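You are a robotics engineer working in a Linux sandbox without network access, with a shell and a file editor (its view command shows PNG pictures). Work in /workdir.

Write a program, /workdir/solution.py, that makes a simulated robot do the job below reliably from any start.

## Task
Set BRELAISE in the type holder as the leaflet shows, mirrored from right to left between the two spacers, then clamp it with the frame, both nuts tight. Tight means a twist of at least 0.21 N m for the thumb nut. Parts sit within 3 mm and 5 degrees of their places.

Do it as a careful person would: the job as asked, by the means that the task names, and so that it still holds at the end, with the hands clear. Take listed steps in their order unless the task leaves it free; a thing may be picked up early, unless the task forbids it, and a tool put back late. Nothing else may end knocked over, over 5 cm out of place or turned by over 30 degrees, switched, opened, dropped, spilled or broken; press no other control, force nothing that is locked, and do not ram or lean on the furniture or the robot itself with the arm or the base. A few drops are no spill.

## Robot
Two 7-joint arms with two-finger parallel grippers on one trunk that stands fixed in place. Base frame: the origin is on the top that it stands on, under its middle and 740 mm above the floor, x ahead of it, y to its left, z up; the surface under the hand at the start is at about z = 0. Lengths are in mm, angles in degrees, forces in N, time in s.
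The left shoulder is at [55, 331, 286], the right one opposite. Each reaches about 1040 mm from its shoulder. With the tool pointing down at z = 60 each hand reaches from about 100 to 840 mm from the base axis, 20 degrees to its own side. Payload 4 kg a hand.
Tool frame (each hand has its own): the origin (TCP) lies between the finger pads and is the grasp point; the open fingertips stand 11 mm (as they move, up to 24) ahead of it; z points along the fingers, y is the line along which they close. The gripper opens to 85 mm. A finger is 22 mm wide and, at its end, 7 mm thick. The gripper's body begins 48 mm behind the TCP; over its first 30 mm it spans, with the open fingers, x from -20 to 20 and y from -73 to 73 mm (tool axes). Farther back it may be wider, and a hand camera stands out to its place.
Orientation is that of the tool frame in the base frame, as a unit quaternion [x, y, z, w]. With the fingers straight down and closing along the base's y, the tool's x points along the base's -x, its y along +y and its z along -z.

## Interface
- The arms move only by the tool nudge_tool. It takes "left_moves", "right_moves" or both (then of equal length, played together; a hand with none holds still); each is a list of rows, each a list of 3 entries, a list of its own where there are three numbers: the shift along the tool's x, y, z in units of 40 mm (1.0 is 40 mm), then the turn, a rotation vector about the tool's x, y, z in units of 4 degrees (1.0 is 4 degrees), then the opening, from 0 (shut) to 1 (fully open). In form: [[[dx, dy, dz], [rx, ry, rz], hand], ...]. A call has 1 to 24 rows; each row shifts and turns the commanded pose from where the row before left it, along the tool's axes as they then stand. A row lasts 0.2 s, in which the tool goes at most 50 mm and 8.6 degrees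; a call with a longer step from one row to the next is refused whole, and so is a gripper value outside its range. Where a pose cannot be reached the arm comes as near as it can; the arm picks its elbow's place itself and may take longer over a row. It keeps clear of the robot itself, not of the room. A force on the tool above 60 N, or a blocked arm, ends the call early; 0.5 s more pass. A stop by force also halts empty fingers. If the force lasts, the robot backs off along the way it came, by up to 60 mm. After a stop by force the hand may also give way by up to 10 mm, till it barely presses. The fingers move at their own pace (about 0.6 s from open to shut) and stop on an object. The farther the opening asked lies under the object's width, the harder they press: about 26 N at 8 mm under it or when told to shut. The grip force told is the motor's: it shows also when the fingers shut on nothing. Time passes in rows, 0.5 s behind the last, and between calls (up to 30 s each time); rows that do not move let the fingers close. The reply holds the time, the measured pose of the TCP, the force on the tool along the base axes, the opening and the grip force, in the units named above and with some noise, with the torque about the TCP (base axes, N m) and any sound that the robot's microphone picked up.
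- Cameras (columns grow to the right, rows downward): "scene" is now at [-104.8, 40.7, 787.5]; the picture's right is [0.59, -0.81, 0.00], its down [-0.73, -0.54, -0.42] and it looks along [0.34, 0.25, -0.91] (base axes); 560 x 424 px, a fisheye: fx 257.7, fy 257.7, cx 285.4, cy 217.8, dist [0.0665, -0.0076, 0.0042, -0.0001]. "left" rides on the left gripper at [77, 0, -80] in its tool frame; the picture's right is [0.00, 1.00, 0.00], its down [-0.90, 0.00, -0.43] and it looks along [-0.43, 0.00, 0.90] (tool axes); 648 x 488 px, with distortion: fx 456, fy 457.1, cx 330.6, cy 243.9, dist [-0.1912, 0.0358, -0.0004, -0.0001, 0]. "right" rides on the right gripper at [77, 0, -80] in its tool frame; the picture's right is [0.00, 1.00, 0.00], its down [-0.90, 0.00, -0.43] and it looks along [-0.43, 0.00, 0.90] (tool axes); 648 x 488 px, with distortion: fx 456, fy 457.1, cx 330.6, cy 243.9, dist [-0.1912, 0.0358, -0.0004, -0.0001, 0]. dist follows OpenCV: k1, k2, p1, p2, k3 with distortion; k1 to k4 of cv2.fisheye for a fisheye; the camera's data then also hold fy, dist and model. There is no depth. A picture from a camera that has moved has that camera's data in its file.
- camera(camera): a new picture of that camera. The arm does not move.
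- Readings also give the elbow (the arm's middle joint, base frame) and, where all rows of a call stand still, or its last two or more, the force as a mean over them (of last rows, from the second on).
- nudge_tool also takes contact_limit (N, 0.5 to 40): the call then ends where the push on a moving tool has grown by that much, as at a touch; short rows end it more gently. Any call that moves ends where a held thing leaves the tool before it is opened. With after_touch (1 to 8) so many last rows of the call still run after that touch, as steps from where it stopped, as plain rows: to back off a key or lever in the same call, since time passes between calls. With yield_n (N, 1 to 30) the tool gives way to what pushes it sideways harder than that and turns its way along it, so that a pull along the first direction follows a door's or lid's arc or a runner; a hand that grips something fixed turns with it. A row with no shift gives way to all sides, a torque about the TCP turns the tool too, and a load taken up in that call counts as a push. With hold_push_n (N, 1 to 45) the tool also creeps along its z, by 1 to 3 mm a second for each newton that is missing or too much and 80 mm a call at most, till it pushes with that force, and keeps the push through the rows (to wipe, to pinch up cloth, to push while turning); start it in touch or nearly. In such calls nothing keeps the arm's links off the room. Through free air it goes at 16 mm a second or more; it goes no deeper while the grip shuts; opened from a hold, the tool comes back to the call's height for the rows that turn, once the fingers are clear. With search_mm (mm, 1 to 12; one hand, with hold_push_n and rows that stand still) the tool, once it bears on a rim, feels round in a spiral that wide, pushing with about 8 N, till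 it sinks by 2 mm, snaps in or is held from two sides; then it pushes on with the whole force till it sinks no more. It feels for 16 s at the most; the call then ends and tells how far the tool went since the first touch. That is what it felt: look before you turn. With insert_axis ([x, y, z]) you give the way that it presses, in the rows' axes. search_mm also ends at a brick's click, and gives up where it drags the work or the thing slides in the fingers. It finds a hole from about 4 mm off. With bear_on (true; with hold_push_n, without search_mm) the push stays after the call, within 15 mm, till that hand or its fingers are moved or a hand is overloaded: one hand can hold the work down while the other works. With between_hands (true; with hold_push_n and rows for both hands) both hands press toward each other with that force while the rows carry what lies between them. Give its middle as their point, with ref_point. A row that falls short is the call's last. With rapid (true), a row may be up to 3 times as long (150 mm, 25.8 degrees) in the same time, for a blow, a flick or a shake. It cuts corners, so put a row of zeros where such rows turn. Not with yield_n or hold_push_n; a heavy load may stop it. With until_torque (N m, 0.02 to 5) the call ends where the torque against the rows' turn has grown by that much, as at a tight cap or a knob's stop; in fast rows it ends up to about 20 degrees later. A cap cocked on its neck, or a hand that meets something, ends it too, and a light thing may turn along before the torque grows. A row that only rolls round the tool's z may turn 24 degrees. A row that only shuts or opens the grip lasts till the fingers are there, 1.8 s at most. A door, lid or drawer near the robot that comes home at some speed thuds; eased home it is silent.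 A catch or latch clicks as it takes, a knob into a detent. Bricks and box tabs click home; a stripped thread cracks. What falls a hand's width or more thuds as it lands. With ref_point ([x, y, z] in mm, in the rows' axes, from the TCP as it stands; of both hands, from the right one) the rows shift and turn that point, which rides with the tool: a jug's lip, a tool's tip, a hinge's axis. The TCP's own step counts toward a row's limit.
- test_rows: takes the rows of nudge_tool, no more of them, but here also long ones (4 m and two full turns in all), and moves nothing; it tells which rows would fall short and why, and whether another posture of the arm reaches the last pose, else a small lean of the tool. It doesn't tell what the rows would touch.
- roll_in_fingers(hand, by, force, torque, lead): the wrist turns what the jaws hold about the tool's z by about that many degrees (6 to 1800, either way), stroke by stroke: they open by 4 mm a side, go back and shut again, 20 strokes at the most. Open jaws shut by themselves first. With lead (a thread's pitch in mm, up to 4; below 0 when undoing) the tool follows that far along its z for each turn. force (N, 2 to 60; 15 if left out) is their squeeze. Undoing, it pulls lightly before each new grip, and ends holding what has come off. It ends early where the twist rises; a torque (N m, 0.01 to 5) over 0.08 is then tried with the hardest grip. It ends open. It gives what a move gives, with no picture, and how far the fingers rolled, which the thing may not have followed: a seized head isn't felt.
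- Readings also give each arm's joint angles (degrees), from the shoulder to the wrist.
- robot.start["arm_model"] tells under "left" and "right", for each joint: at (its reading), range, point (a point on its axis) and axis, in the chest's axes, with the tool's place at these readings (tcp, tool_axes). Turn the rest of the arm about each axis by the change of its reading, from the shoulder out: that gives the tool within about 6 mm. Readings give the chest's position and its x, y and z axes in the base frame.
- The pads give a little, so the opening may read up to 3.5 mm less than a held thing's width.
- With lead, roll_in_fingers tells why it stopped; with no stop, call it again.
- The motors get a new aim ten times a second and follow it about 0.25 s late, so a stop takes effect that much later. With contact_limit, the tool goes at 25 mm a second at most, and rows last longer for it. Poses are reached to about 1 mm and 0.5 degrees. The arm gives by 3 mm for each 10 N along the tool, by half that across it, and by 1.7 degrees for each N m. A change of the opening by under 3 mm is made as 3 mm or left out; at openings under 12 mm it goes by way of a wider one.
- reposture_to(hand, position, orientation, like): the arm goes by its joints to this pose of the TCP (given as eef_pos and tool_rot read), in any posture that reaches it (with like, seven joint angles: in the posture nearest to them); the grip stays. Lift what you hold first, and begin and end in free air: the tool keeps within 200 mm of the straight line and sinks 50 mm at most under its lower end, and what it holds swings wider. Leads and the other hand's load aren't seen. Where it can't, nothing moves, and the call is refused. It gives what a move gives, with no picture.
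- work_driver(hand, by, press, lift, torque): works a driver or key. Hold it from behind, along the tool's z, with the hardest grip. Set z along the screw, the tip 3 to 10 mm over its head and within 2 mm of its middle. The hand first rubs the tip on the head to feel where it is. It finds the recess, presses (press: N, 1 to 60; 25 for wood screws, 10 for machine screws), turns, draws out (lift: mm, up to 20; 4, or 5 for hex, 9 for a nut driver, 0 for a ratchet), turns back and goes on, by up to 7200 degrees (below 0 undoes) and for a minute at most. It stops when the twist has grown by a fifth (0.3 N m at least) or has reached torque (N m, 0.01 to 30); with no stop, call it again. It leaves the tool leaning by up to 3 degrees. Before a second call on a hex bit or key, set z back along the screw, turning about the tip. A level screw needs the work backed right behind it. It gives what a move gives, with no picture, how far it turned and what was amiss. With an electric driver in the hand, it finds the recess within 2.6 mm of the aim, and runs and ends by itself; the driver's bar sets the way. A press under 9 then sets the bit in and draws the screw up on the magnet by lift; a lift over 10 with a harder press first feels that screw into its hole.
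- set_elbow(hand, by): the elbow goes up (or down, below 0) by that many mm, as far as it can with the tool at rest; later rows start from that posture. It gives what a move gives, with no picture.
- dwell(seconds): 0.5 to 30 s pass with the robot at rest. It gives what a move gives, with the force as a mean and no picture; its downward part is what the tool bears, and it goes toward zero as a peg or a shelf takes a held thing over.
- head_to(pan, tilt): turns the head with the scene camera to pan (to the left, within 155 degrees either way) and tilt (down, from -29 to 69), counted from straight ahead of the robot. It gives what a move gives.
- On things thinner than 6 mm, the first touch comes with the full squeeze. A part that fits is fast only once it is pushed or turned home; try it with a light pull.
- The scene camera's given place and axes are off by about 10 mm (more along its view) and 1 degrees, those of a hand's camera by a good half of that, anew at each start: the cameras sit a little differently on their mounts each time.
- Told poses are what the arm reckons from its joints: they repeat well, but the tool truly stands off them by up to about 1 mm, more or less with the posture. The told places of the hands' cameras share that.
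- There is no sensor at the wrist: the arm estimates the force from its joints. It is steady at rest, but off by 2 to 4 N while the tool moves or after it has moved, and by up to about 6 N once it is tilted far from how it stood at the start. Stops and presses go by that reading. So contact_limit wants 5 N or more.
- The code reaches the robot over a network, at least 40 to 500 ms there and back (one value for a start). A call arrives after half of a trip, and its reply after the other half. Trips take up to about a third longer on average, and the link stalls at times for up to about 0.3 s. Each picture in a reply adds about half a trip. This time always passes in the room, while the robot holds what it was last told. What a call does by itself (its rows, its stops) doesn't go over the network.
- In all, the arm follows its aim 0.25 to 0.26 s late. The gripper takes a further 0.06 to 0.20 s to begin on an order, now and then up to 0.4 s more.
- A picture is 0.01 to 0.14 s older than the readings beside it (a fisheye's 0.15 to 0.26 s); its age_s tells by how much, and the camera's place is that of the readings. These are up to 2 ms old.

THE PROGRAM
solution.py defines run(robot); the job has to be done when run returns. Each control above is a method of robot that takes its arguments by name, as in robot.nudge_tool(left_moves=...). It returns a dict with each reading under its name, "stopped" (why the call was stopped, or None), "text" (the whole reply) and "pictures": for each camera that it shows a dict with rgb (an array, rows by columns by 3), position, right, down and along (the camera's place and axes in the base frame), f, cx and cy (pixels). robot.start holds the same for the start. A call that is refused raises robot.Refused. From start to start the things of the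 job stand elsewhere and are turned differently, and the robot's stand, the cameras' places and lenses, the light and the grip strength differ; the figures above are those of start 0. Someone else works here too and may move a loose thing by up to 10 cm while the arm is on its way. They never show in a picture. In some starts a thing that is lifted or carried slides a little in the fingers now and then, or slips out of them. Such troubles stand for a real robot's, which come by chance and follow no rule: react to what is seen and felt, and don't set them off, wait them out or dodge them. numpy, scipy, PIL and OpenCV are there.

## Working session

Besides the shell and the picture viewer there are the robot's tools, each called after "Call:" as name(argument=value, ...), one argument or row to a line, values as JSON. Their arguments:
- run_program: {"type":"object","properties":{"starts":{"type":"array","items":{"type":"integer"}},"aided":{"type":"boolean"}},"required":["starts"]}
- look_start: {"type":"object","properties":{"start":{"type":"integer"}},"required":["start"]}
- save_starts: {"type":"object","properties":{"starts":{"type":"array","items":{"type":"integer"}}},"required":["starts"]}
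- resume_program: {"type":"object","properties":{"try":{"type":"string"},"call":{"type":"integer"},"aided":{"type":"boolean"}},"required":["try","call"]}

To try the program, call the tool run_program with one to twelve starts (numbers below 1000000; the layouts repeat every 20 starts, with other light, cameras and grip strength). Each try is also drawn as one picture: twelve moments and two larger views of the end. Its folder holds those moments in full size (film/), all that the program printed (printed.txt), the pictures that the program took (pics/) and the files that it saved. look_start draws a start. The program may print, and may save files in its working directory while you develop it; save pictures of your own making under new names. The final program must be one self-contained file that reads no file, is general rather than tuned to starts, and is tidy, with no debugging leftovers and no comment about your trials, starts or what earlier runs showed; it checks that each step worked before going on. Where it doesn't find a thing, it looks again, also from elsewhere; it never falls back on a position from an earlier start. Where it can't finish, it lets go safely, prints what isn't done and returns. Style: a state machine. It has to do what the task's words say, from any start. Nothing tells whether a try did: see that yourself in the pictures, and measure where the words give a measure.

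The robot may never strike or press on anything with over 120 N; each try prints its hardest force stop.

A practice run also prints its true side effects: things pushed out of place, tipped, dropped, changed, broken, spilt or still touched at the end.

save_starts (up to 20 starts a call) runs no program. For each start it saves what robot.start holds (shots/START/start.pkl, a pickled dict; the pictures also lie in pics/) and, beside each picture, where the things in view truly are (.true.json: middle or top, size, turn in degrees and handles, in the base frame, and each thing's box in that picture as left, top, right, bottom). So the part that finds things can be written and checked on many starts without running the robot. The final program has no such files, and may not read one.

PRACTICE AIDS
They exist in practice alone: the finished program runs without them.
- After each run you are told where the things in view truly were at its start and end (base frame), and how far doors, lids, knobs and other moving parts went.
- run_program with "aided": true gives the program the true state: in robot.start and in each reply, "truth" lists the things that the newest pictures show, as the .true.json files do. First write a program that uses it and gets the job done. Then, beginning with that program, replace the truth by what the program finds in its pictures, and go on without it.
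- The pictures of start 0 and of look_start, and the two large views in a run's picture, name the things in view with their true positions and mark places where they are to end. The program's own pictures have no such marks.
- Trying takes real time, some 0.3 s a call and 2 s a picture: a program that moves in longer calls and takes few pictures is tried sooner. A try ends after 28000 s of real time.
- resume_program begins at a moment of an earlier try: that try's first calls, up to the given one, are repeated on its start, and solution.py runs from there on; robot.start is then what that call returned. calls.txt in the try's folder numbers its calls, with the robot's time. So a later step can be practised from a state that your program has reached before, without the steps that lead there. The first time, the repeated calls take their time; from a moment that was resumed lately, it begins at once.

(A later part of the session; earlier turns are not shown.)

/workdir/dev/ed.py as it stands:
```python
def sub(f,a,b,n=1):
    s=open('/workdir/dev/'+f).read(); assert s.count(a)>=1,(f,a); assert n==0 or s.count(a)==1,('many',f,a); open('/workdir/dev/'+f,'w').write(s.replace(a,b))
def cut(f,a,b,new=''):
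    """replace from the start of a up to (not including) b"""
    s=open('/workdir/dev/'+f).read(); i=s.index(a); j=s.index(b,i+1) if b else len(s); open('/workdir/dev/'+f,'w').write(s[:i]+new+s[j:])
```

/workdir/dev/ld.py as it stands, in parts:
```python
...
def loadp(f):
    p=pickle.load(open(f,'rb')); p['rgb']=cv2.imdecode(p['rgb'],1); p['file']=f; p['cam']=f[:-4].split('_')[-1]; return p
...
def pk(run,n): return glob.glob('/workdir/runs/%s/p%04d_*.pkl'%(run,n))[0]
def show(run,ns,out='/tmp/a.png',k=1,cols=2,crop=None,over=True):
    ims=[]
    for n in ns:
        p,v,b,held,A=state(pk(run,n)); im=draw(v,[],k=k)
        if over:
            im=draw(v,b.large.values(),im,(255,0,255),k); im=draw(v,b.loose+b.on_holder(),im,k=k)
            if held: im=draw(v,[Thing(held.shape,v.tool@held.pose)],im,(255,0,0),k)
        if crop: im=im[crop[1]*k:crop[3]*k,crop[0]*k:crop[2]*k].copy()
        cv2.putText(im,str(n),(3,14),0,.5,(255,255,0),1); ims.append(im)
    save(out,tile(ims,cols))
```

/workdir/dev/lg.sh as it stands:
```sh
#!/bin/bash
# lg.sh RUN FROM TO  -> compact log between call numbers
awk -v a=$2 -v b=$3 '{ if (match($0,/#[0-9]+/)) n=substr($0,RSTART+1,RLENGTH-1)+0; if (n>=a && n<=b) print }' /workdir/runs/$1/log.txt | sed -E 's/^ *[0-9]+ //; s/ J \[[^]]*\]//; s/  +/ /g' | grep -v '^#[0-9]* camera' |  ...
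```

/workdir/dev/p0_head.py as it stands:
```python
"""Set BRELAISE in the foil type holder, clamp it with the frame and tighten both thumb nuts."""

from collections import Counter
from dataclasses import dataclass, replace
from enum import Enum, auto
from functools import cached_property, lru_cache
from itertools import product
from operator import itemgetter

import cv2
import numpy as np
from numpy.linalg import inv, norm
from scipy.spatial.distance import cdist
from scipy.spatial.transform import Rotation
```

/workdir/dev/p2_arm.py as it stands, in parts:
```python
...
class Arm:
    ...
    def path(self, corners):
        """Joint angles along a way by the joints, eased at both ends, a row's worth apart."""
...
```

View /tmp/a.png

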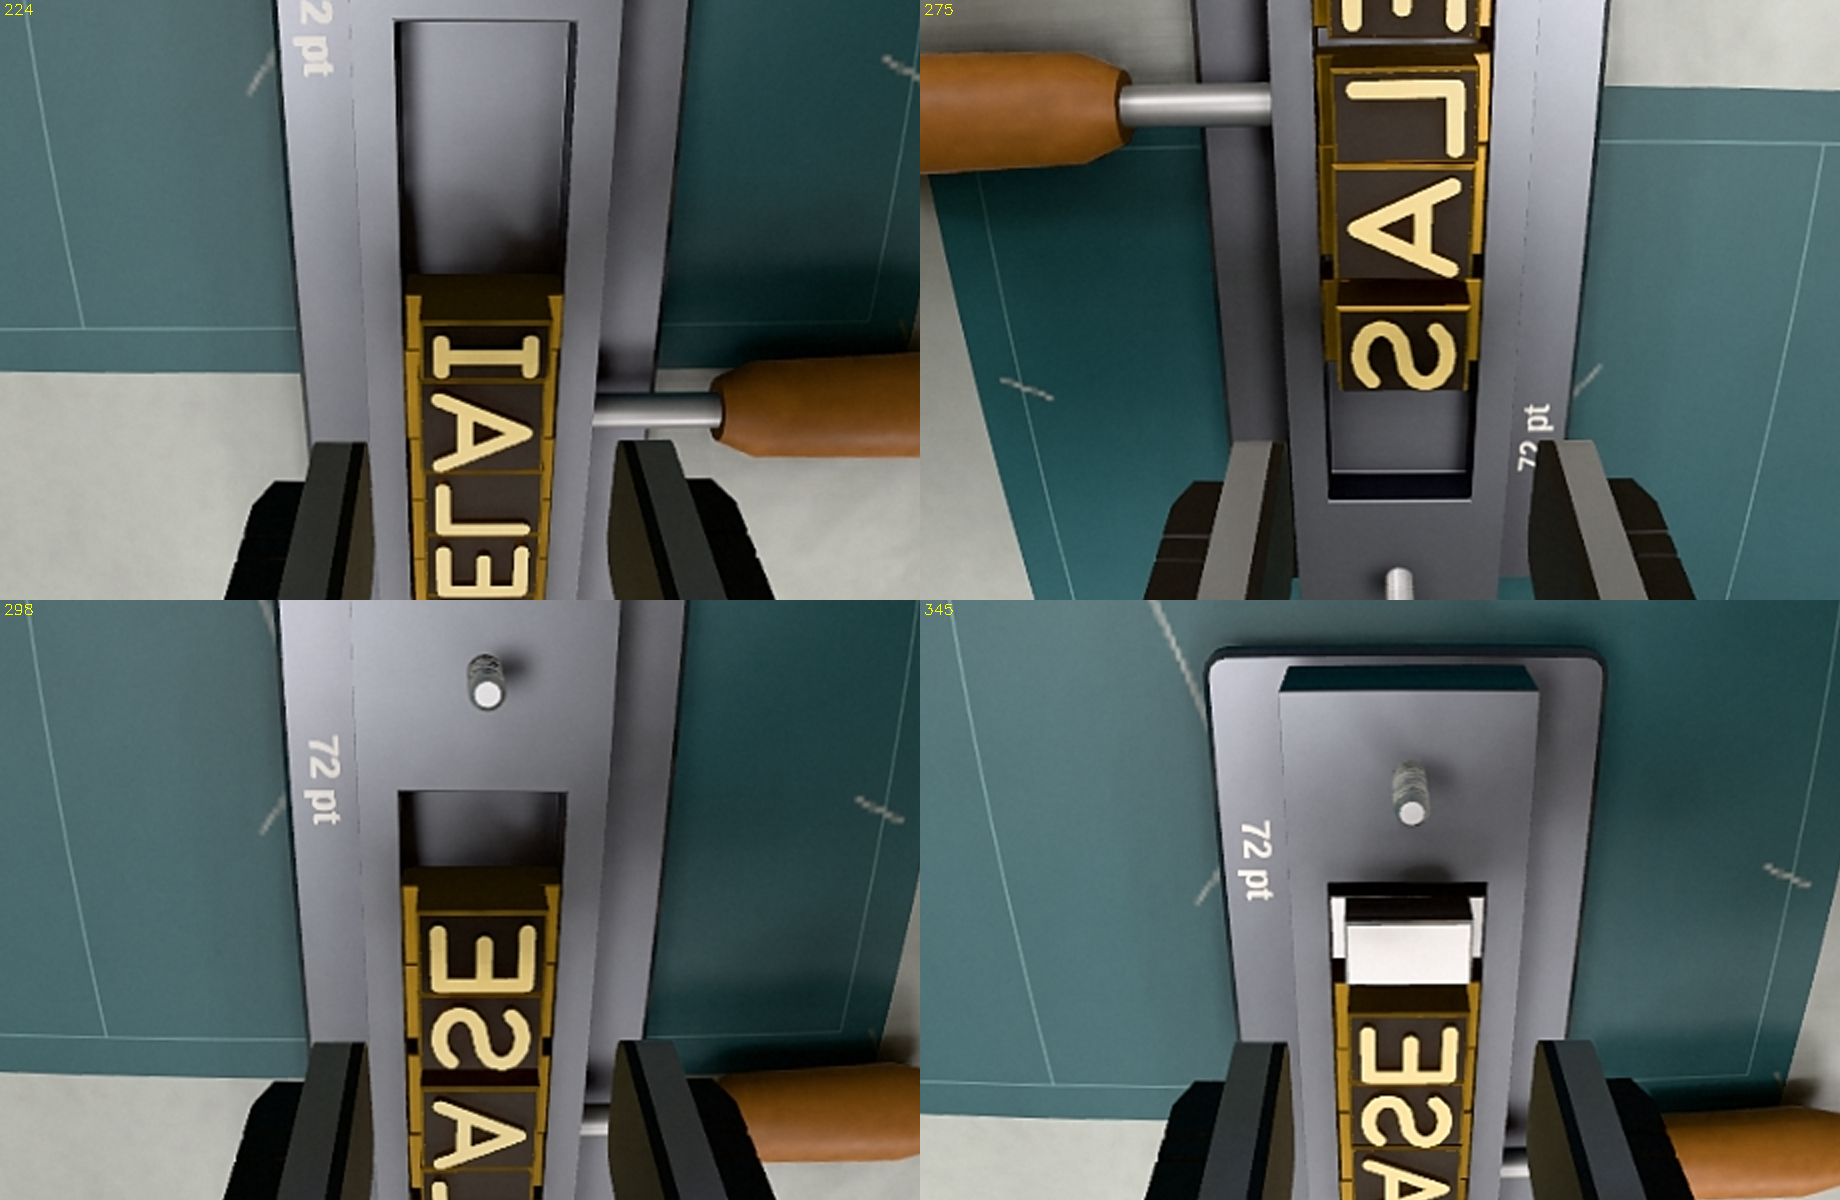

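```bash
cd /workdir; cat > dev/sm.sh <<'E'
#!/bin/bash
# sm.sh RUN  -> one line a step
grep -E "==|!!|move |mounted|Traceback" /workdir/runs/$1/log.txt | sed -E 's/^ *[0-9]+ //; s/  +/ /g' | awk '/== (CHOOSE|APPROACH|GRASP)/{next} /^==/{printf "%s%s ", substr($2,1,9), $5; next} /move/{printf "\n[%s %s %s %s %s] ", substr($2,1,1),$3,$4 $5 "," $6,($0~/mounts True/?"M":"relay"),"t" $(NF-4) "c" $NF; next} /mounted/{printf "{%s} ", substr($0,10,44); next} {printf "%s ", $0}' | sed 's/Trouble //g' | cut -c1-${2:-330}; echo
E
chmod +x dev/sm.sh; dev/sm.sh 015_start3; dev/sm.sh 015_start13 | tail -22;  dev/sm.sh 015_start5
```

```text
SURVEY@0 SEARCH@18 
[r spacer [167.63219.5,14. M t0c34] SET_BLOCK@36 CHECK@49 {spacer [-1.92 -0.08 -0. -0.01 0.02 -1.8 ]} 
[l B [287.76314.09,15.49] M t24c113] SET_BLOCK@61 CHECK@75 {B [-0.88 0.29 0.08 -0.01 0.01 0.21]} 
[r R [229.5220.46,15.48] M t0c31] SET_BLOCK@88 CHECK@98 {R [ 0.6 -0.07 -0.05 0.01 -0. 0.22]} 
[r E [290.45221.66,15.53] M t0c0] !! the fingers missed the letter E RECOVER@104 
[r E [280.63277.12,15.54] M t0c0] SET_BLOCK@114 CHECK@125 {E [1.29 0.29 0.03 0.04 0.01 0.53]} 
[r L [227.23312.52,15.54] M t0c0] SET_BLOCK@132 CHECK@144 {L [ 0.27 0.36 0. 0.03 0.01 -0.08]} 
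[r A [287.16359.86,15.52] M t8c33] SET_BLOCK@151 CHECK@165 {A [ 0.08 0.17 -0.01 0.01 0.07 -0.38]} 
[r I [226.23358.49,15.53] M t8c31] SET_BLOCK@172 !! the letter I doesn't go in RECOVER@193 SET_DOWN@196 
[r I [357.24101.03,11.52] M t0c0] SET_BLOCK@211 CHECK@223 {I [ 3.04 -0.14 0. 0.02 0.01 0.18]} 
[r S [165.08356.98,15.47] relay t9c124] SET_DOWN@230 
[r S [400.05260.26,11.45] M t0c0] SET_BLOCK@244 CHECK@257 {S [ 1.44 0.24 -0.02 0.01 -0.02 0.44]} 
[r E [290.44221.77,15.5 M t0c40] 
[r E [266.84173.82,11.49] M t8c49] SET_BLOCK@268 CHECK@284 {E [ 2.53 0.43 0.04 0. -0. 0.09]} 
[r spacer [167.8266.34,13.99] M t16c64] SET_BLOCK@293 CHECK@309 {spacer None} {spacer [ 1.28 0.09 0.01 0.02 0.02 -3.41]} SEARCH@313 
[l frame [191.74,-266.92 M t0c39] LAY_FRAME@325 CHECK@340 {frame None} {frame [-0.14 0.73 0.1 0. -0.05 -0.46]} 
[l nut [262.67,-197.13 M t0c0] SCREW_NUT@351 CHECK@370 {nut [-1.61 -0.25 0.03 0.01 0.03 -0. ]} 
[l nut [262.62,-276.73 relay t0c102] SET_DOWN@378 
[r nut [400.27-20.36,7.49] M t0c30] SCREW_NUT@396 !! the right hand was stopped: something is in its way RECOVER@404 SET_DOWN@407 
[r nut [406.115.26,7.5 M t0c0] SCREW_NUT@421 !! the right hand was stopped: something is in its way RECOVER@433 SET_DOWN@436 
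[r nut [405.248.8,7.5 M t0c0] SCREW_NUT@450 CHECK@467 {nut None} {nut None} !! the nut isn't in its place RECOVER@470 SEARCH@472 SEARCH@475 SEARCH@477 SEARCH@479 SEARCH@479 SEARCH@481 SEARCH@481 SEARCH@481 SEARCH@483 SEARCH@483 SEARCH@483 SEARCH@483 SEARCH@486 SEARCH@486 SEARCH@486 SEARCH@489 SEARCH@492 SEARCH@494 SEARCH@494 SEA

SURVEY@0 SEARCH@19 
[r spacer [170.54223.03,13.99] M t0c35] SET_BLOCK@37 CHECK@49 {spacer [-1.46 -0.03 -0.01 0.04 0.02 2.16]} 
[r B [293.71314.17,15.5 M t0c4] SET_BLOCK@58 CHECK@71 {B [0.05 0.27 0.04 0.04 0.04 0.34]} 
[r R [231.98221.85,15.5 M t0c2] SET_BLOCK@78 CHECK@89 {R [ 0.66 0.36 0.03 0.01 0.06 -0.06]} 
[r E [293.33267.71,15.52] M t0c0] SET_BLOCK@96 CHECK@109 {E [ 0.38 -0.33 0.05 -0.01 0.04 -0. ]} 
[l L [210.57368.11,15.48] M t24c111] SET_BLOCK@120 CHECK@131 {L [-0.14 -0.2 0.07 0.05 0.01 0.55]} 
[r A [294.56359.67,15.51] M t8c64] SET_BLOCK@144 CHECK@158 {A [-0.08 0.44 -0.01 0.07 0.03 0.31]} 
[r I [251.42351.02,15.54] M t0c5] SET_BLOCK@166 CHECK@177 {I [ 0.14 0.19 0.02 -0. 0.06 0.24]} 
[r S [171.82361.28,15.49] relay t0c125] SET_DOWN@184 
[r S [420.17219.72,11.44] M t0c0] SET_BLOCK@198 !! the letter S doesn't seat RECOVER@210 SET_DOWN@213 
[r S [319.65100.04,11.48] M t0c0] SET_BLOCK@228 CHECK@242 {S [ 2.95 -0.39 -0.01 -0.03 0.01 0.64]} 
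[r E [282.92226.93,15.53] M t8c46] SET_BLOCK@249 CHECK@263 {E [ 3.26 -0.28 0.01 -0.06 0.03 -0.23]} 
[r spacer [171.92268.05,14. M t0c0] SET_BLOCK@270 !! the spacer doesn't seat RECOVER@283 SET_DOWN@286 
[r spacer [419.4740.29,10. M t0c0] SET_BLOCK@301 CHECK@312 {spacer [-0.64 0.22 -0. 0. -0.02 -0.11]} SEARCH@313 
[l frame [191.74,-267.25 M t0c38] LAY_FRAME@325 CHECK@341 {frame None} {frame [ 1.08 -0.19 0.04 0.04 -0.08 0.38]} 
[l nut [263.2,-195.84 M t0c0] SCREW_NUT@352 CHECK@369 {nut [-0.39 1.77 0.1 0.04 -0.02 -0. ]} 
[l nut [263.49,-277.04 M t0c16] SCREW_NUT@377 !! the left hand was stopped: out of reach RECOVER@385 SET_DOWN@388 !! the left hand was stopped: out of reach RECOVER@391 SET_DOWN@393 !! the left hand was stopped: out of reach RECOVER@396 SET_DOWN@398 !! the left hand was stopped: out of reach RECOVER@401 SET_DOWN@403 !! the left 

SURVEY@0 SEARCH@20 
[l spacer [222.4716.99,13.99] M t0c3] SET_BLOCK@28 CHECK@40 {spacer [-0.31 0.22 -0.03 0.01 0.02 0.45]} 
[l B [341.99112.32,15.49] M t0c2] SET_BLOCK@49 CHECK@59 {B [ 0.06 0.23 -0. -0. 0.01 0.52]} 
[l R [283.7718.59,15.47] M t0c0] SET_BLOCK@66 !! the left hand was stopped: stopped in row 10 (left hand): the held thing left the tool; the commanded pose is now the measured one RECOVER@67 
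[l block [105.95,-233.88 relay t11c122] SET_DOWN@78 SEARCH@85 
[l block [361.02,-105.26 relay t35c166] SEARCH@91 SEARCH@93 SEARCH@95 SEARCH@97 
[l block [360.91,-104.69 relay t5c113] SEARCH@101 
[l block [359.63,-104.56 relay t32c165] SET_DOWN@110 
[l block [420.,-120.57 relay t37c173] SET_DOWN@123 
[l block [417.46,-119.56 relay t37c174] SET_DOWN@136 
[l block [397.48,-120.41 relay t34c168] !! the left hand was stopped: stopped in row 5 (left hand): the held thing left the tool; the commanded pose is now the measured one RECOVER@149 SEARCH@153 
[l block [380.1,-123.13 relay t41c167] SET_DOWN@161 
[l block [358.09,-101.38 relay t37c156] 
[l block [357.4,-101.52 relay t30c162] 
[l block [355.23,-101.32 relay t26c168] SET_DOWN@183 
[l block [419.8,-140.32 relay t43c160] SET_DOWN@198 SEARCH@205 SEARCH@208 SEARCH@210 SEARCH@212 SEARCH@223 SEARCH@225 SEARCH@227 SEARCH@229 SEARCH@232 SEARCH@234 SEARCH@238 SEARCH@240 SEARCH@242 SEARCH@245 FINISH@249 
```

```bash
cd /workdir/dev; ./lg.sh 015_start5 66 137 150 | grep -v -E "^== (CHOOSE|APPROACH|GRASP)" | sed -E 's/ F \[[^]]*\]//; s/holder \[[^]]*\] [-0-9.]+ d \[[^]]*\]//' | head -90; python - <<'P'
from ld import *
for f in sorted(glob.glob('/workdir/runs/015_start5/p0*.pkl')):
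    p=loadp(f); n=int(f.split('/p')[-1][:4])
    if n>60:
        t=[t for t in p['truth'] or [] if t['name'].endswith('R') or ' R' in t['name']]
        if t: print(n,{k:v for k,v in t[0].items() if k not in('box','name','size')})
P
```

```text
#66 t134 nudge l 5 [283.6, 21.5, 92.0] w 24.0 
== SET_BLOCK step 2 @66
#67 t136 nudge l 10 [227.1, -217.3, 90.6] w 0.0 STOP stopped in row 10 (left hand): the held thing left the tool; the commanded pose
!! Trouble the left hand was stopped: stopped in row 10 (left hand): the held thing left the tool; the commanded pose is now the measured one
== RECOVER step 2 @67
#68 t137 nudge l 3 [227.2, -217.4, 90.8] w 0.0 
#69 t139 nudge l 3 [227.2, -217.4, 90.7] w 10.0 
#70 t140 nudge l 4 [227.1, -217.2, 146.0] w 10.0 
  loose (b)ELPEATIS(s)n
 move left block [ 105.95 -233.88 10.44] yaw -163 mounts False tilt 11 open 36 cost 122
#72 t149 nudge l 24 [114.8, -222.9, 85.7] w 36.0 
#73 t151 reposture l 0 [113.8, -222.7, 85.1] w 36.0 
  loose (b)ELPEATIS(s)n
#75 t154 nudge l 2 [111.0, -226.9, 58.8] w 36.0 
#76 t156 nudge l 6 {'contact_limit': 10} [108.2, -230.9, 30.7] w 36.0 
#77 t158 nudge l 1 [108.4, -230.7, 31.8] w 23.2 
#78 t159 nudge l 5 [107.8, -230.7, 86.3] w 23.2 
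== SET_DOWN step 2 @78
#79 t162 nudge l 11 [360.3, -96.8, 85.6] w 23.2 
  loose ELPEATIS(s)n held d [ 4.35 -0.2 -4.72 -0.46 3.98 0.25]
#81 t165 nudge l 4 [360.6, -101.0, 34.2] w 23.2 
#82 t166 nudge l 4 {'contact_limit': 8} [360.1, -100.6, 32.2] w 23.2 STOP stopped in row 4 (left hand): the force on the tool change
#83 t168 nudge l 3 [360.1, -100.6, 32.2] w 35.6 
#84 t169 nudge l 4 [360.8, -88.5, 85.5] w 35.6 
  loose ELPEATIS(s)n
== SEARCH step 2 @85
#86 t173 nudge l 9 [326.8, -90.5, 232.9] w 85.2 
  loose (s)(b)ELPEATISn
 move left block [ 361.02 -105.26 10.73] yaw -0 mounts False tilt 35 open 43 cost 166
#88 t183 nudge l 24 [358.4, -76.0, 123.2] w 43.2 
#89 t186 nudge l 12 [315.8, -98.9, 81.5] w 43.2 
#90 t188 reposture l 0 [315.1, -99.4, 81.7] w 43.2 
  loose (s)ELPEATISn
== SEARCH step 2 @91
#92 t194 nudge l 22 [371.8, -138.3, 232.8] w 85.2 
  loose EEPb(s)LATISn
== SEARCH step 2 @93
#94 t199 nudge l 8 [488.7, -165.4, 225.5] w 85.2 
  loose bnEEP(s)LATIS
== SEARCH step 2 @95
#96 t205 nudge l 10 [441.7, 67.9, 232.9] w 85.2 
  loose LIAEEPSbn(s)T
== SEARCH step 2 @97
#98 t212 nudge l 15 [184.6, -1.6, 232.6] w 85.2 
  loose ILTPSAEE(s)(b)n
 move left block [ 360.91 -104.69 8.4 ] yaw -16 mounts False tilt 5 open 36 cost 113
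#100 t219 nudge l 10 [354.1, -102.7, 82.7] w 36.4 
  loose ILTPSAEE(s)n
== SEARCH step 2 @101
#102 t224 nudge l 16 [381.6, -88.6, 232.4] w 85.2 
  loose LIEEP(b)TSA(s)n
 move left block [ 359.63 -104.56 10.91] yaw 180 mounts False tilt 32 open 37 cost 165
#104 t231 nudge l 12 [311.3, -104.0, 73.4] w 36.8 
#105 t234 reposture l 0 [311.5, -104.1, 72.9] w 36.8 
  loose (b)LIEEPTSA(s)n
#107 t237 nudge l 3 [323.7, -105.2, 47.9] w 36.8 
#108 t238 nudge l 6 {'contact_limit': 10} [341.0, -105.3, 26.1] w 36.8 
#109 t240 nudge l 1 [340.8, -104.3, 26.6] w 24.0 
#110 t241 nudge l 5 [341.8, -105.1, 81.1] w 24.0 
== SET_DOWN step 2 @110
#111 t243 nudge l 6 [400.6, -120.4, 82.2] w 24.0 
  loose LIEEPTSA(s)n held d [ 4.27 -0.17 -1.89 -0.07 0.4 -0.04]
#113 t245 nudge l 4 [398.9, -120.2, 30.3] w 24.0 
#114 t246 nudge l 4 {'contact_limit': 8} [399.0, -120.5, 29.3] w 24.0 STOP stopped in row 4 (left hand): the force on the tool chan
#115 t248 nudge l 3 [398.8, -120.8, 29.4] w 36.4 
#116 t250 nudge l 4 [365.4, -120.2, 74.2] w 36.4 
  loose (b)LIEEPTSA(s)n
 move left block [ 420. -120.57 10.44] yaw 10 mounts False tilt 37 open 37 cost 173
#118 t251 nudge l 1 [365.3, -120.2, 71.3] w 36.4 
  loose (b)LIEEPTSA(s)n
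#120 t253 nudge l 2 [381.9, -120.8, 49.2] w 36.4 
#121 t255 nudge l 6 {'contact_limit': 10} [398.3, -120.6, 26.6] w 36.4 
#122 t256 nudge l 1 [398.3, -120.6, 26.6] w 24.0 
#123 t258 nudge l 5 [398.2, -121.0, 82.8] w 24.0 
== SET_DOWN step 2 @123
#124 t259 nudge l 1 [398.4, -120.1, 82.7] w 24.0 
  loose LIEEPTSA(s)n held d [-0.1 0. 3.49 -0.08 7.42 0.13]
#126 t261 nudge l 4 [398.6, -120.6, 40.1] w 24.0 
#127 t262 nudge l 4 {'contact_limit': 8} [399.0, -119.7, 30.9] w 24.0 
#128 t264 nudge l 3 [399.1, -119.7, 30.9] w 36.4 
#129 t265 nudge l 4 [372.9, -119.9, 79.7] w 36.4 
  loose (b)LIEEPTSA(s)n
 move left block [ 417.46 -119.56 10.17] yaw -41 mounts False tilt 37 open 37 cost 174
#131 t268 nudge l 2 [364.0, -119.8, 70.2] w 36.4 
  loose (b)LIEEPTSA(s)n
#133 t270 nudge l 2 [380.8, -119.4, 47.4] w 36.4 
#134 t272 nudge l 6 {'contact_limit': 10} [397.3, -119.4, 25.6] w 36.4 
#135 t273 nudge l 1 [397.4, -119.0, 26.5] w 24.0 
#136 t274 nudge l 5 [396.9, -119.0, 82.2] w 24.0 
== SET_DOWN step 2 @136
```

```bash
cd /workdir/dev; python - <<'P'
from ld import *
p=loadp(pk('015_start5',74)); print(p['truth'][:3] if p['truth'] else p['truth'])
show('015_start5',[74,80,85,91,106,112,117,125,130],k=2,crop=(170,190,490,440),over=False,cols=3)
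P
```

```text
[{'name': 'type holder', 'centre': [267.0, -186.0, 22.0], 'size': [250.0, 158.0, 44.0], 'yaw': -93.0, 'tilt': 0, 'foot_top_z': [0.0, 44.0]}, {'name': 'letter b block', 'centre': [226.0, -245.0, 28.0], 'size': [18.0, 30.0, 23.0], 'yaw': -93.0, 'tilt': 0, 'foot_top_z': [16.0, 40.0]}, {'name': 'letter r block', 'centre': [106.0, -234.0, 9.0], 'size': [19.0, 30.0, 23.0], 'yaw': 142.0, 'tilt': 90, 'foot_top_z': [0.0, 19.0]}]
```

View /tmp/a.png

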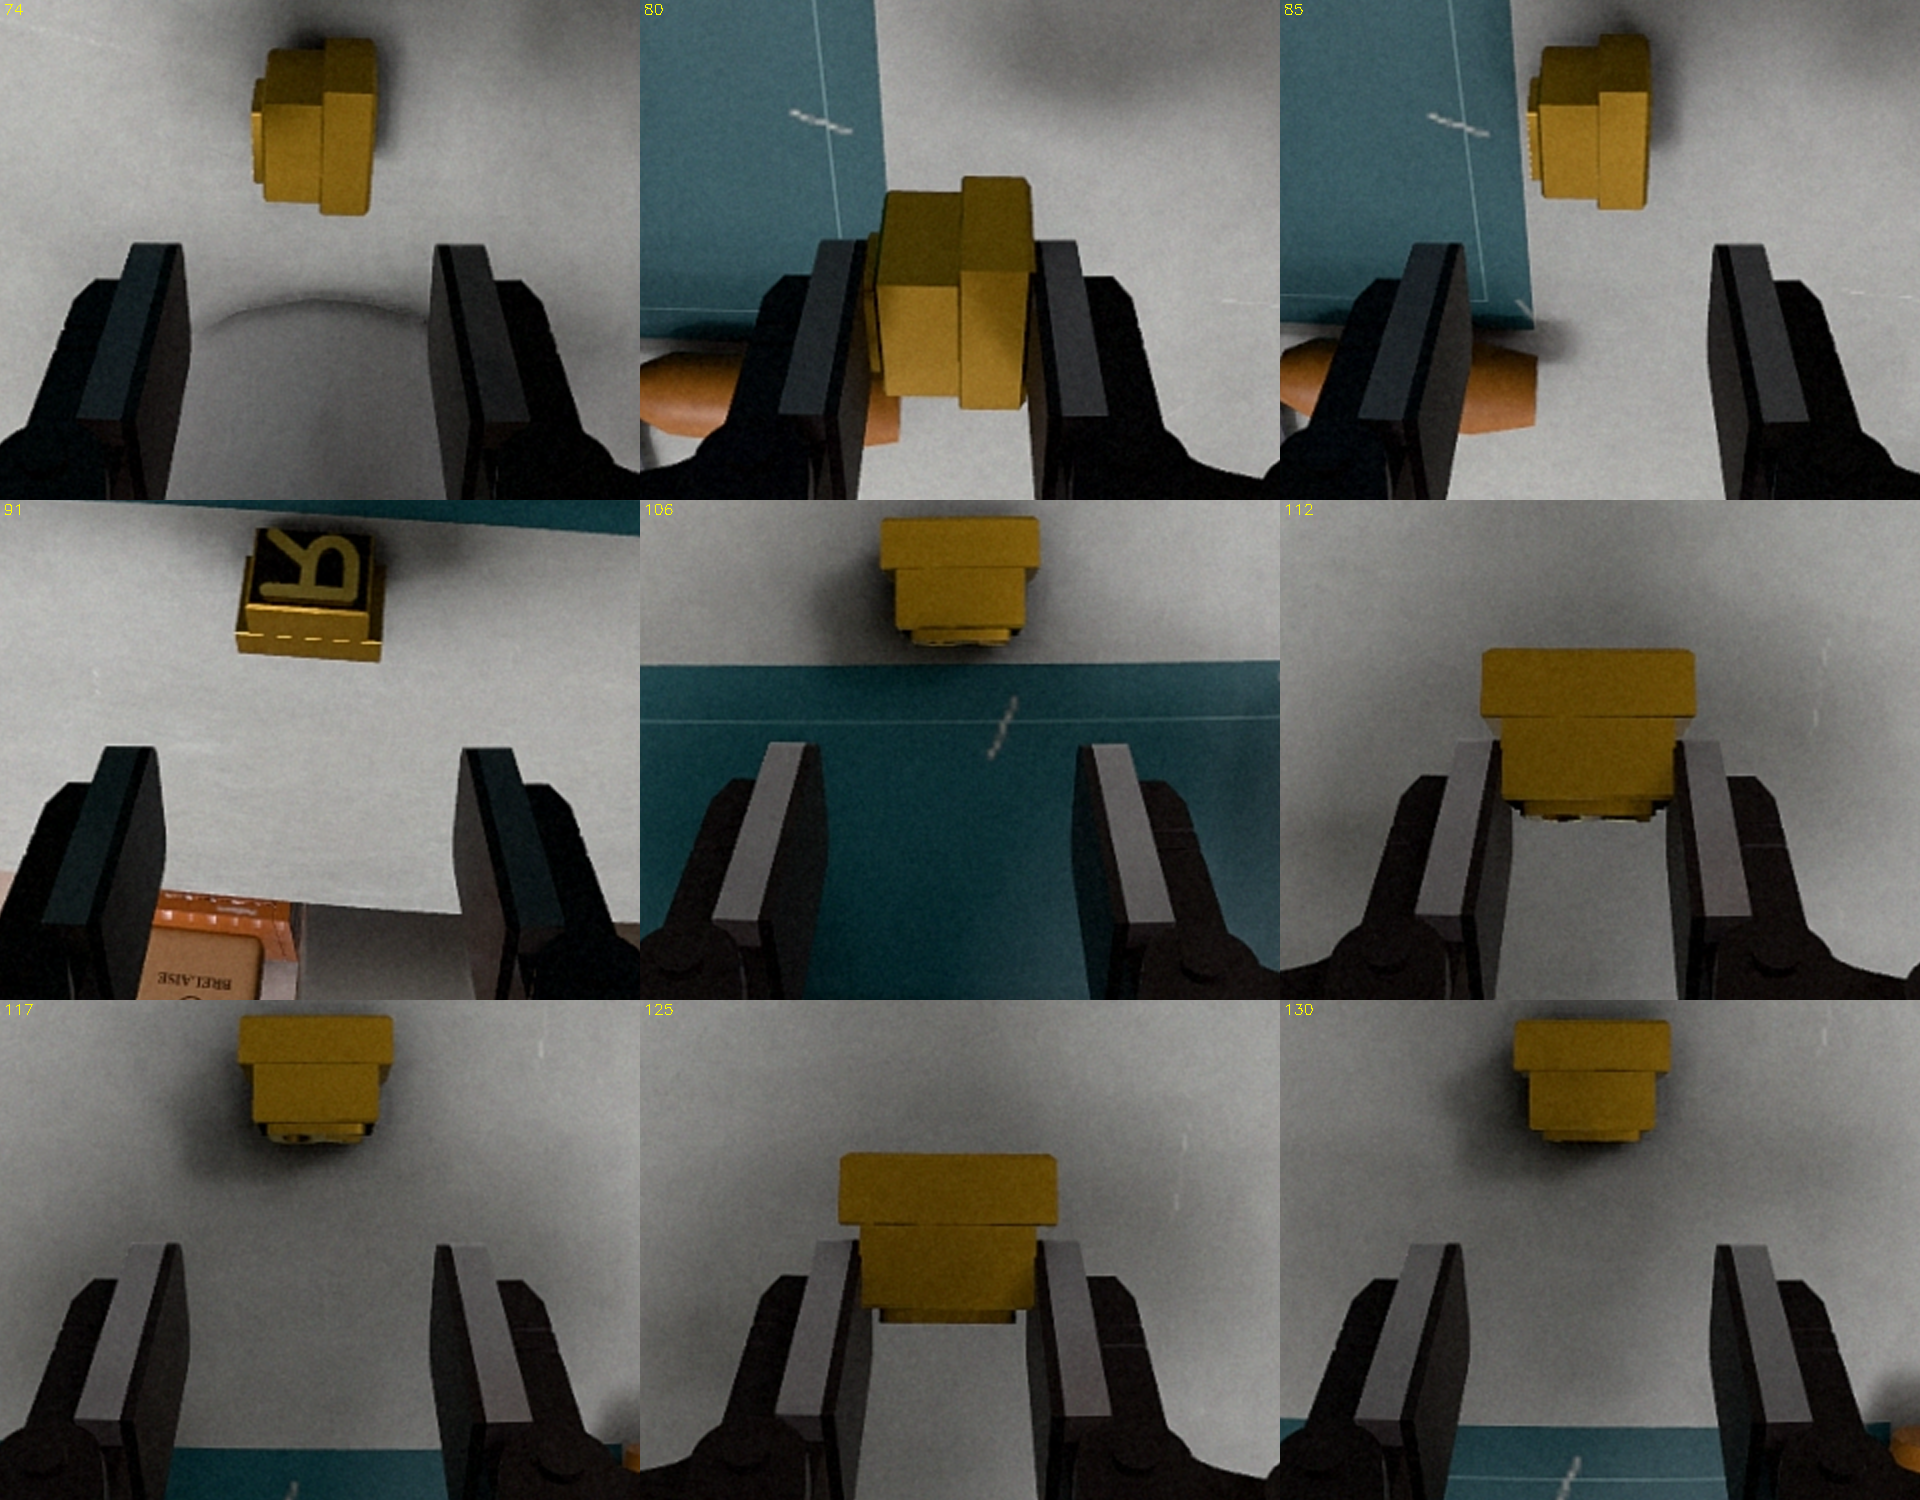

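```bash
cd /workdir/dev; ./lg.sh 015_start13 325 392 170 | grep -v -E "^== (CHOOSE|APPROACH|GRASP)" | sed -E 's/holder \[[^]]*\] [-0-9.]+ //; s/loose [^ ]*//' | head -75; grep -E "^ *[0-9]+ #38[0-9]" ../runs/015_start13/log.txt | grep -o -E "#[0-9]+|J \[[^]]*\]" | tr '\n' ' '; python - <<'P'
from ld import *
show('015_start13',[321,328,330,336,339,342],k=1,over=True,cols=3)
P
```

```text
#325 t678 nudge l 4 [191.8, -287.0, 73.7] F [-0.3, -0.5, -0.7] w 50.1 
== LAY_FRAME step 10 @325
#326 t683 nudge l 24 [197.5, 23.6, 76.4] F [0.2, -1.8, -0.4] w 50.1 
#327 t684 nudge l 3 [195.0, 31.9, 76.4] F [0.0, -1.0, -0.7] w 50.1 
#328 t688 reposture l 0 [196.0, 32.0, 77.5] F [-0.4, -0.9, -1.4] w 50.1 
 d [0. 0. 0.]  held d [ 0.01 -0.03 0.01 -0.71 0.04 0.15]
#330 t692 nudge l 2 [195.5, 32.2, 63.5] F [-1.4, -0.2, -2.3] w 50.1 
 d [0. 0. 0.]  held d [-0.55 -0.02 0.02 0.02 -0.23 -0.17]
 miss [ 0.24 0. -0.53 0.05 -0.26 0.24] aim-pose [ 0.02 -0.33 0.52]
#332 t696 nudge l 1 [195.4, 32.4, 64.5] F [-1.2, -0.6, -2.1] w 50.1 
 miss [ 0.04 -0.1 0.47 0.05 -0.26 0.24] aim-pose [ 0.19 -0.42 -0.05]
#333 t697 nudge l 1 [195.5, 32.1, 64.2] F [-0.3, -0.5, -1.4] w 50.1 
 miss [ 0.2 -0.2 -0. 0.05 0.22 -0.33] aim-pose [ 0.22 -0.14 -0.01]
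#334 t698 nudge l 1 [195.3, 32.5, 63.5] F [0.2, 0.4, -1.3] w 50.1 
 miss [-0.08 -0.25 -0.56 -0.03 -0.18 0.15] aim-pose [ 0.5 -0.36 0.63]
#335 t699 nudge l 1 [195.4, 32.4, 63.6] F [0.2, 0.4, -1.2] w 50.1 
#336 t700 nudge l 4 [195.6, 32.2, 57.1] F [-0.4, -0.6, 2.3] w 50.1 
 d [0. 0. 0.]  held d [ 0.58 0.05 0.64 -0.47 1.94 -0.03]
 miss [-0.59 0.13 13.86 0.52 2.17 0.16] aim-pose [ 0.2 -0.06 -0.97]
#338 t705 nudge l 6 [195.7, 31.8, 50.1] F [-2.6, 2.4, 20.7] w 50.1 
 d [0. 0. 0.]  held d [ 0.37 0.03 -2.77 -0.28 2.95 -0.05]
 miss [-0.54 0.39 9.84 0.87 4.55 0.33] aim-pose [ 0.1 0.34 -8.83]
#340 t710 nudge l 3 [195.8, 31.7, 49.9] F [0.0, -0.6, -0.6] w 61.9 
#341 t711 nudge l 4 [196.0, 31.8, 96.6] F [-2.3, -0.2, 0.9] w 61.9 
== CHECK step 11 @341
 d [ 1.4 1.1 -0.39] 
 mounted frame None
#343 t717 nudge l 6 [195.0, 7.2, 158.1] F [0.6, -1.8, 1.1] w 84.8 
 d [-1.09 0.32 0. ] 
 mounted frame [ 1.08 -0.19 0.04 0.04 -0.08 0.38]
 move left nut [ 263.2 -195.84 11.49] yaw 0 mounts True tilt 0 open 41 cost 0
#345 t726 nudge l 24 [246.6, -139.3, 119.4] F [0.0, -2.1, 1.2] w 41.2 
#346 t730 nudge l 13 [263.3, -196.7, 89.2] F [-1.3, -1.3, 1.3] w 41.2 
#347 t733 reposture l 0 [263.1, -195.9, 89.8] F [-0.7, -0.5, 0.9] w 41.2 
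 d [ 0. -0. 0.] 
#349 t736 nudge l 2 [263.4, -196.3, 62.4] F [0.8, -2.4, 0.8] w 41.2 
#350 t738 nudge l 6 {'contact_limit': 10} [263.6, -197.1, 34.3] F [0.4, -1.3, 2.4] w 41.2 
#351 t739 nudge l 1 [263.6, -197.3, 34.7] F [1.0, -1.3, 3.4] w 28.0 
#352 t741 nudge l 5 [263.3, -196.6, 86.4] F [-1.0, -0.6, -0.7] w 28.0 
== SCREW_NUT step 11 @352
#353 t745 nudge l 18 [195.7, -94.4, 97.3] F [-1.9, -1.1, 1.5] w 28.0 
#354 t747 reposture l 0 [195.0, -94.5, 98.0] F [-0.8, -0.3, 1.0] w 28.0 
 d [ 0. -0. 0.]  held d [-0.16 -0.03 0. -0.04 0.05 -0. ]
#356 t750 nudge l 2 [195.4, -94.9, 77.8] F [-1.3, -0.7, 0.7] w 28.0 
 d [ 0. -0. 0.]  held d [-0.01 -0.02 0. 0.02 0.03 -0. ]
 miss [-0.01 0.13 0.13 0.18 -0.08 -0.18] aim-pose [ 0.02 0.08 -0.13]
#358 t754 nudge l 3 [195.4, -95.1, 73.3] F [-0.7, 1.1, 4.7] w 28.0 
 miss [-0.15 0.21 11.23 0.25 -0.17 -0.18] aim-pose [ 0.02 0.28 -1.63]
 d [ 0. -0. 0.]  held d [ 0.01 0. 0. -0.01 0.03 -0. ]
#360 t805 roll l 0 {'by': 720, 'force': 15, 'torque': 0.3, 'lead': 1.0} [195.8, -93.6, 66.0] F [0.6, -1.4, -0.9] w 42.0 ['fingers rolled: 720.0', 'strokes: 5']
#362 t865 roll l 0 {'by': 720, 'force': 15, 'torque': 0.3, 'lead': 1.0} [195.8, -93.8, 62.4] F [-0.9, -0.5, 0.6] w 42.0 ['fingers rolled: 720.0', 'strokes: 5']
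#364 t891 roll l 0 {'by': 720, 'force': 15, 'torque': 0.3, 'lead': 1.0} [195.9, -94.0, 62.1] F [-0.6, 1.3, -1.3] w 42.0 STOP the twist at the wrist rose to the torque ask
#366 t903 roll l 0 {'by': 720, 'force': 15, 'torque': 0.3, 'lead': 1.0} [195.9, -94.0, 62.1] F [-1.8, -1.7, -0.1] w 41.2 STOP the twist at the wrist rose to the torque as
#368 t905 nudge l 3 [195.9, -93.9, 62.0] F [-1.8, -1.6, -0.3] w 50.1 
#369 t907 nudge l 4 [195.6, -94.0, 117.5] F [-1.7, -0.9, 1.1] w 50.1 
== CHECK step 12 @369
 d [ 0. -0. 0.] 
 mounted nut [-0.39 1.77 0.1 0.04 -0.02 -0. ]
 move left nut [ 263.49 -277.04 11.51] yaw -4 mounts True tilt 0 open 41 cost 16
#371 t913 reposture l 0 [195.2, -94.4, 117.6] F [-0.6, -0.6, 0.1] w 50.1 
#372 t916 nudge l 10 [263.2, -276.6, 89.0] F [-1.4, 0.3, 1.1] w 41.2 
 d [ 0. -0. 0.] 
#374 t918 nudge l 2 [263.6, -276.7, 62.6] F [0.6, -1.1, 1.2] w 41.2 
#375 t920 nudge l 6 {'contact_limit': 10} [263.5, -276.5, 34.1] F [-1.2, 0.0, 0.0] w 41.2 
#376 t921 nudge l 1 [263.6, -276.5, 34.2] F [-1.0, 0.0, 0.2] w 28.0 
#377 t923 nudge l 5 [263.3, -276.7, 86.8] F [-1.0, -1.9, -1.4] w 28.0 
== SCREW_NUT step 12 @377
#378 t928 nudge l 20 [198.0, 117.8, 96.9] F [1.6, 0.8, -0.7] w 28.0 
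#379 t931 reposture l 0 [197.6, 117.5, 97.1] F [0.0, 0.2, 0.0] w 28.0 
 d [ 0. -0. 0.]  held d [-0.05 -0.03 0. -0.09 0.03 -0. ]
#381 t934 nudge l 2 [198.5, 116.8, 79.7] F [-1.9, -0.1, 6.4] w 28.0 
 d [ 0. -0. 0.]  held d [-4.89 0.15 4.88 -0.03 -9.04 -0. ]
#383 t941 nudge l 2 [199.0, 115.3, 83.0] F [-0.9, -0.4, 1.2] w 28.0 
 d [ 0. -0. 0.]  held d [ 4.92 -0.07 -5.78 -0.05 -21.23 -0.02]
#385 t943 nudge l 3 [199.3, 115.2, 83.2] F [-1.0, -0.5, 1.2] w 28.0 ['left hand out of reach, approached as far as the arm can: row 1 (row 1: joint 4 at its end (1 is at 
#380 #381 J [56, 19, 0, 139, 0, 21, 3] #382 #383 J [3, 50, -85, 145, 77, 55, -85] #384 #385 J [3, 50, -85, 145, 77, 55, -85] #386 J [3, 50, -85, 145, 77, 55, -85] #387 J [2, 50, -86, 144, 76, 55, -84] #388 #389 Traceback (most recent call last):
  File "<stdin>", line 2, in <module>
  File "/workdir/dev/ld.py", line 76, in show
    p,v,b,held,A=state(pk(run,n)); im=draw(v,[],k=k)
                       ~~^^^^^^^
  File "/workdir/dev/ld.py", line 72, in pk
    def pk(run,n): return glob.glob('/workdir/runs/%s/p%04d_*.pkl'%(run,n))[0]
                          ~~~~~~~~~~~~~~~~~~~~~~~~~~~~~~~~~~~~~~~~~~~~~~~~~^^^
IndexError: list index out of range
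```

View /tmp/a.png

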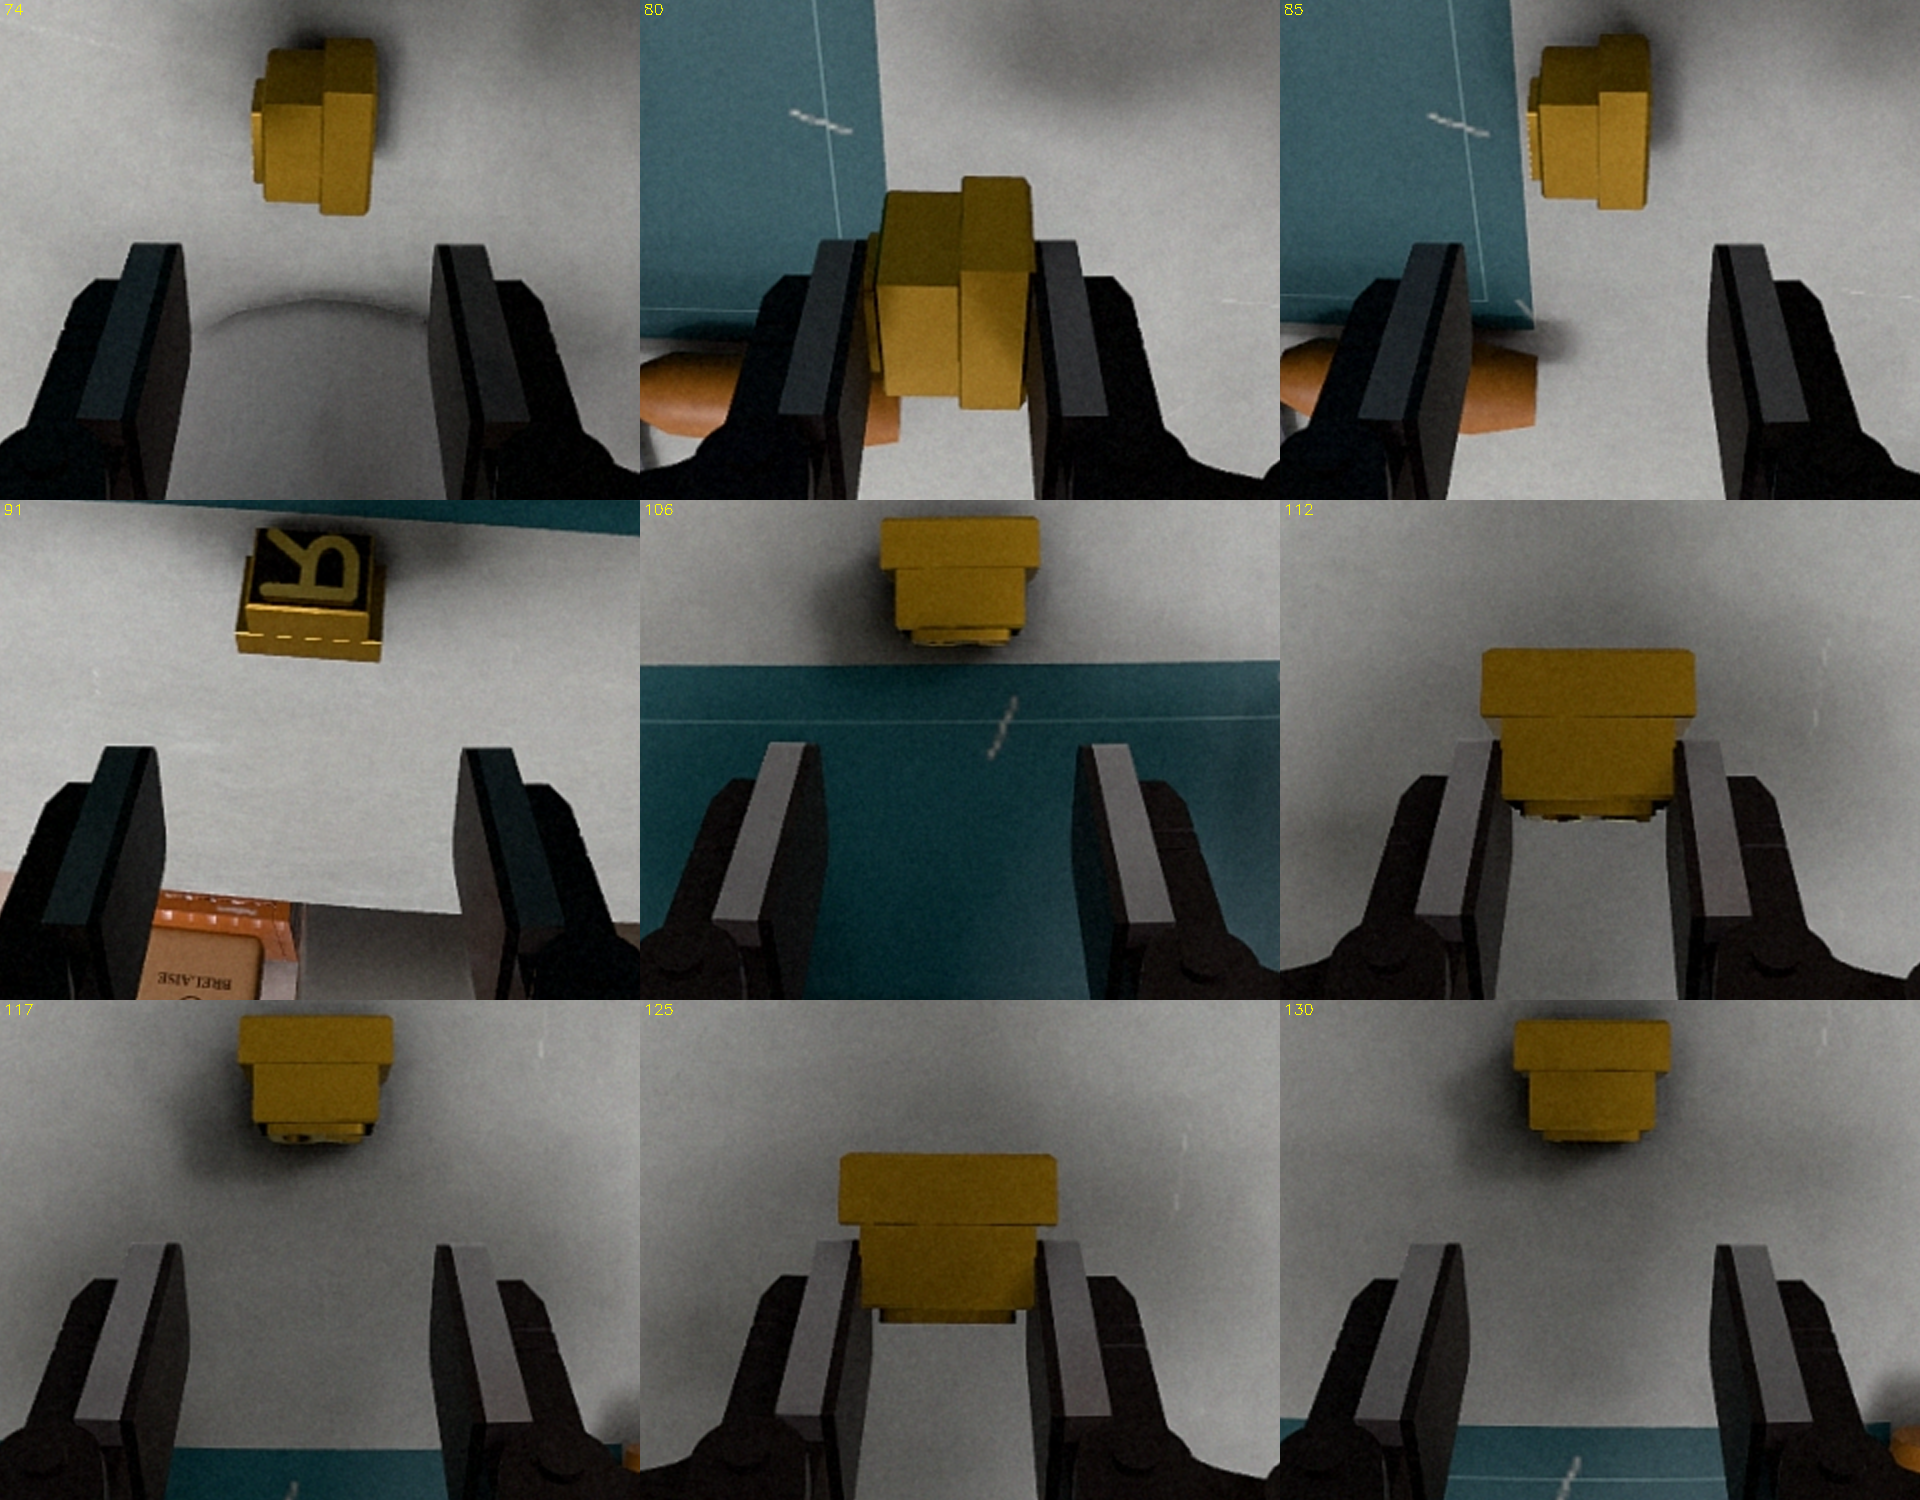

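```bash
cd /workdir/dev; python - <<'P'
from ed import *
sub('ld.py',"def pk(run,n): return glob.glob('/workdir/runs/%s/p%04d_*.pkl'%(run,n))[0]","def pk(run,n): return min(glob.glob('/workdir/runs/%s/p0*.pkl'%run),key=lambda f:abs(int(f.split('/p')[-1][:4])-n-.1))")
sub('ld.py',"    ims=[]\n    for n in ns:","    ims=[]\n    if os.path.exists(out): os.remove(out)\n    for n in ns:")
P
python - <<'P'
from ld import *
show('015_start13',[321,329,337,339,342,382],k=1,over=True,cols=3)
for n in (321,329,331,337,339,342):
    p=loadp(pk('015_start13',n)); print(n,[(t['name'][:8],t['centre'],t['yaw'],t['tilt']) for t in p['truth'] if 'frame' in t['name'] or 'holder' in t['name']])
P
```

```text
321 [('type hol', [235.0, 12.0, 22.0], -91.0, 0), ('clamp fr', [192.0, -267.0, 19.0], -90.0, 0)]
329 [('type hol', [235.0, 12.0, 22.0], -91.0, 0), ('clamp fr', [195.0, 12.0, 64.0], 90.0, 1)]
331 [('type hol', [235.0, 12.0, 22.0], -91.0, 0), ('clamp fr', [195.0, 12.0, 50.0], 90.0, 1)]
337 [('type hol', [235.0, 12.0, 22.0], -91.0, 0), ('clamp fr', [195.0, 12.0, 43.0], 90.0, 3)]
339 [('type hol', [235.0, 12.0, 22.0], -91.0, 0), ('clamp fr', [195.0, 12.0, 39.0], 90.0, 5)]
342 [('type hol', [235.0, 12.0, 22.0], -91.0, 0), ('clamp fr', [195.0, 12.0, 39.0], 90.0, 5)]
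```

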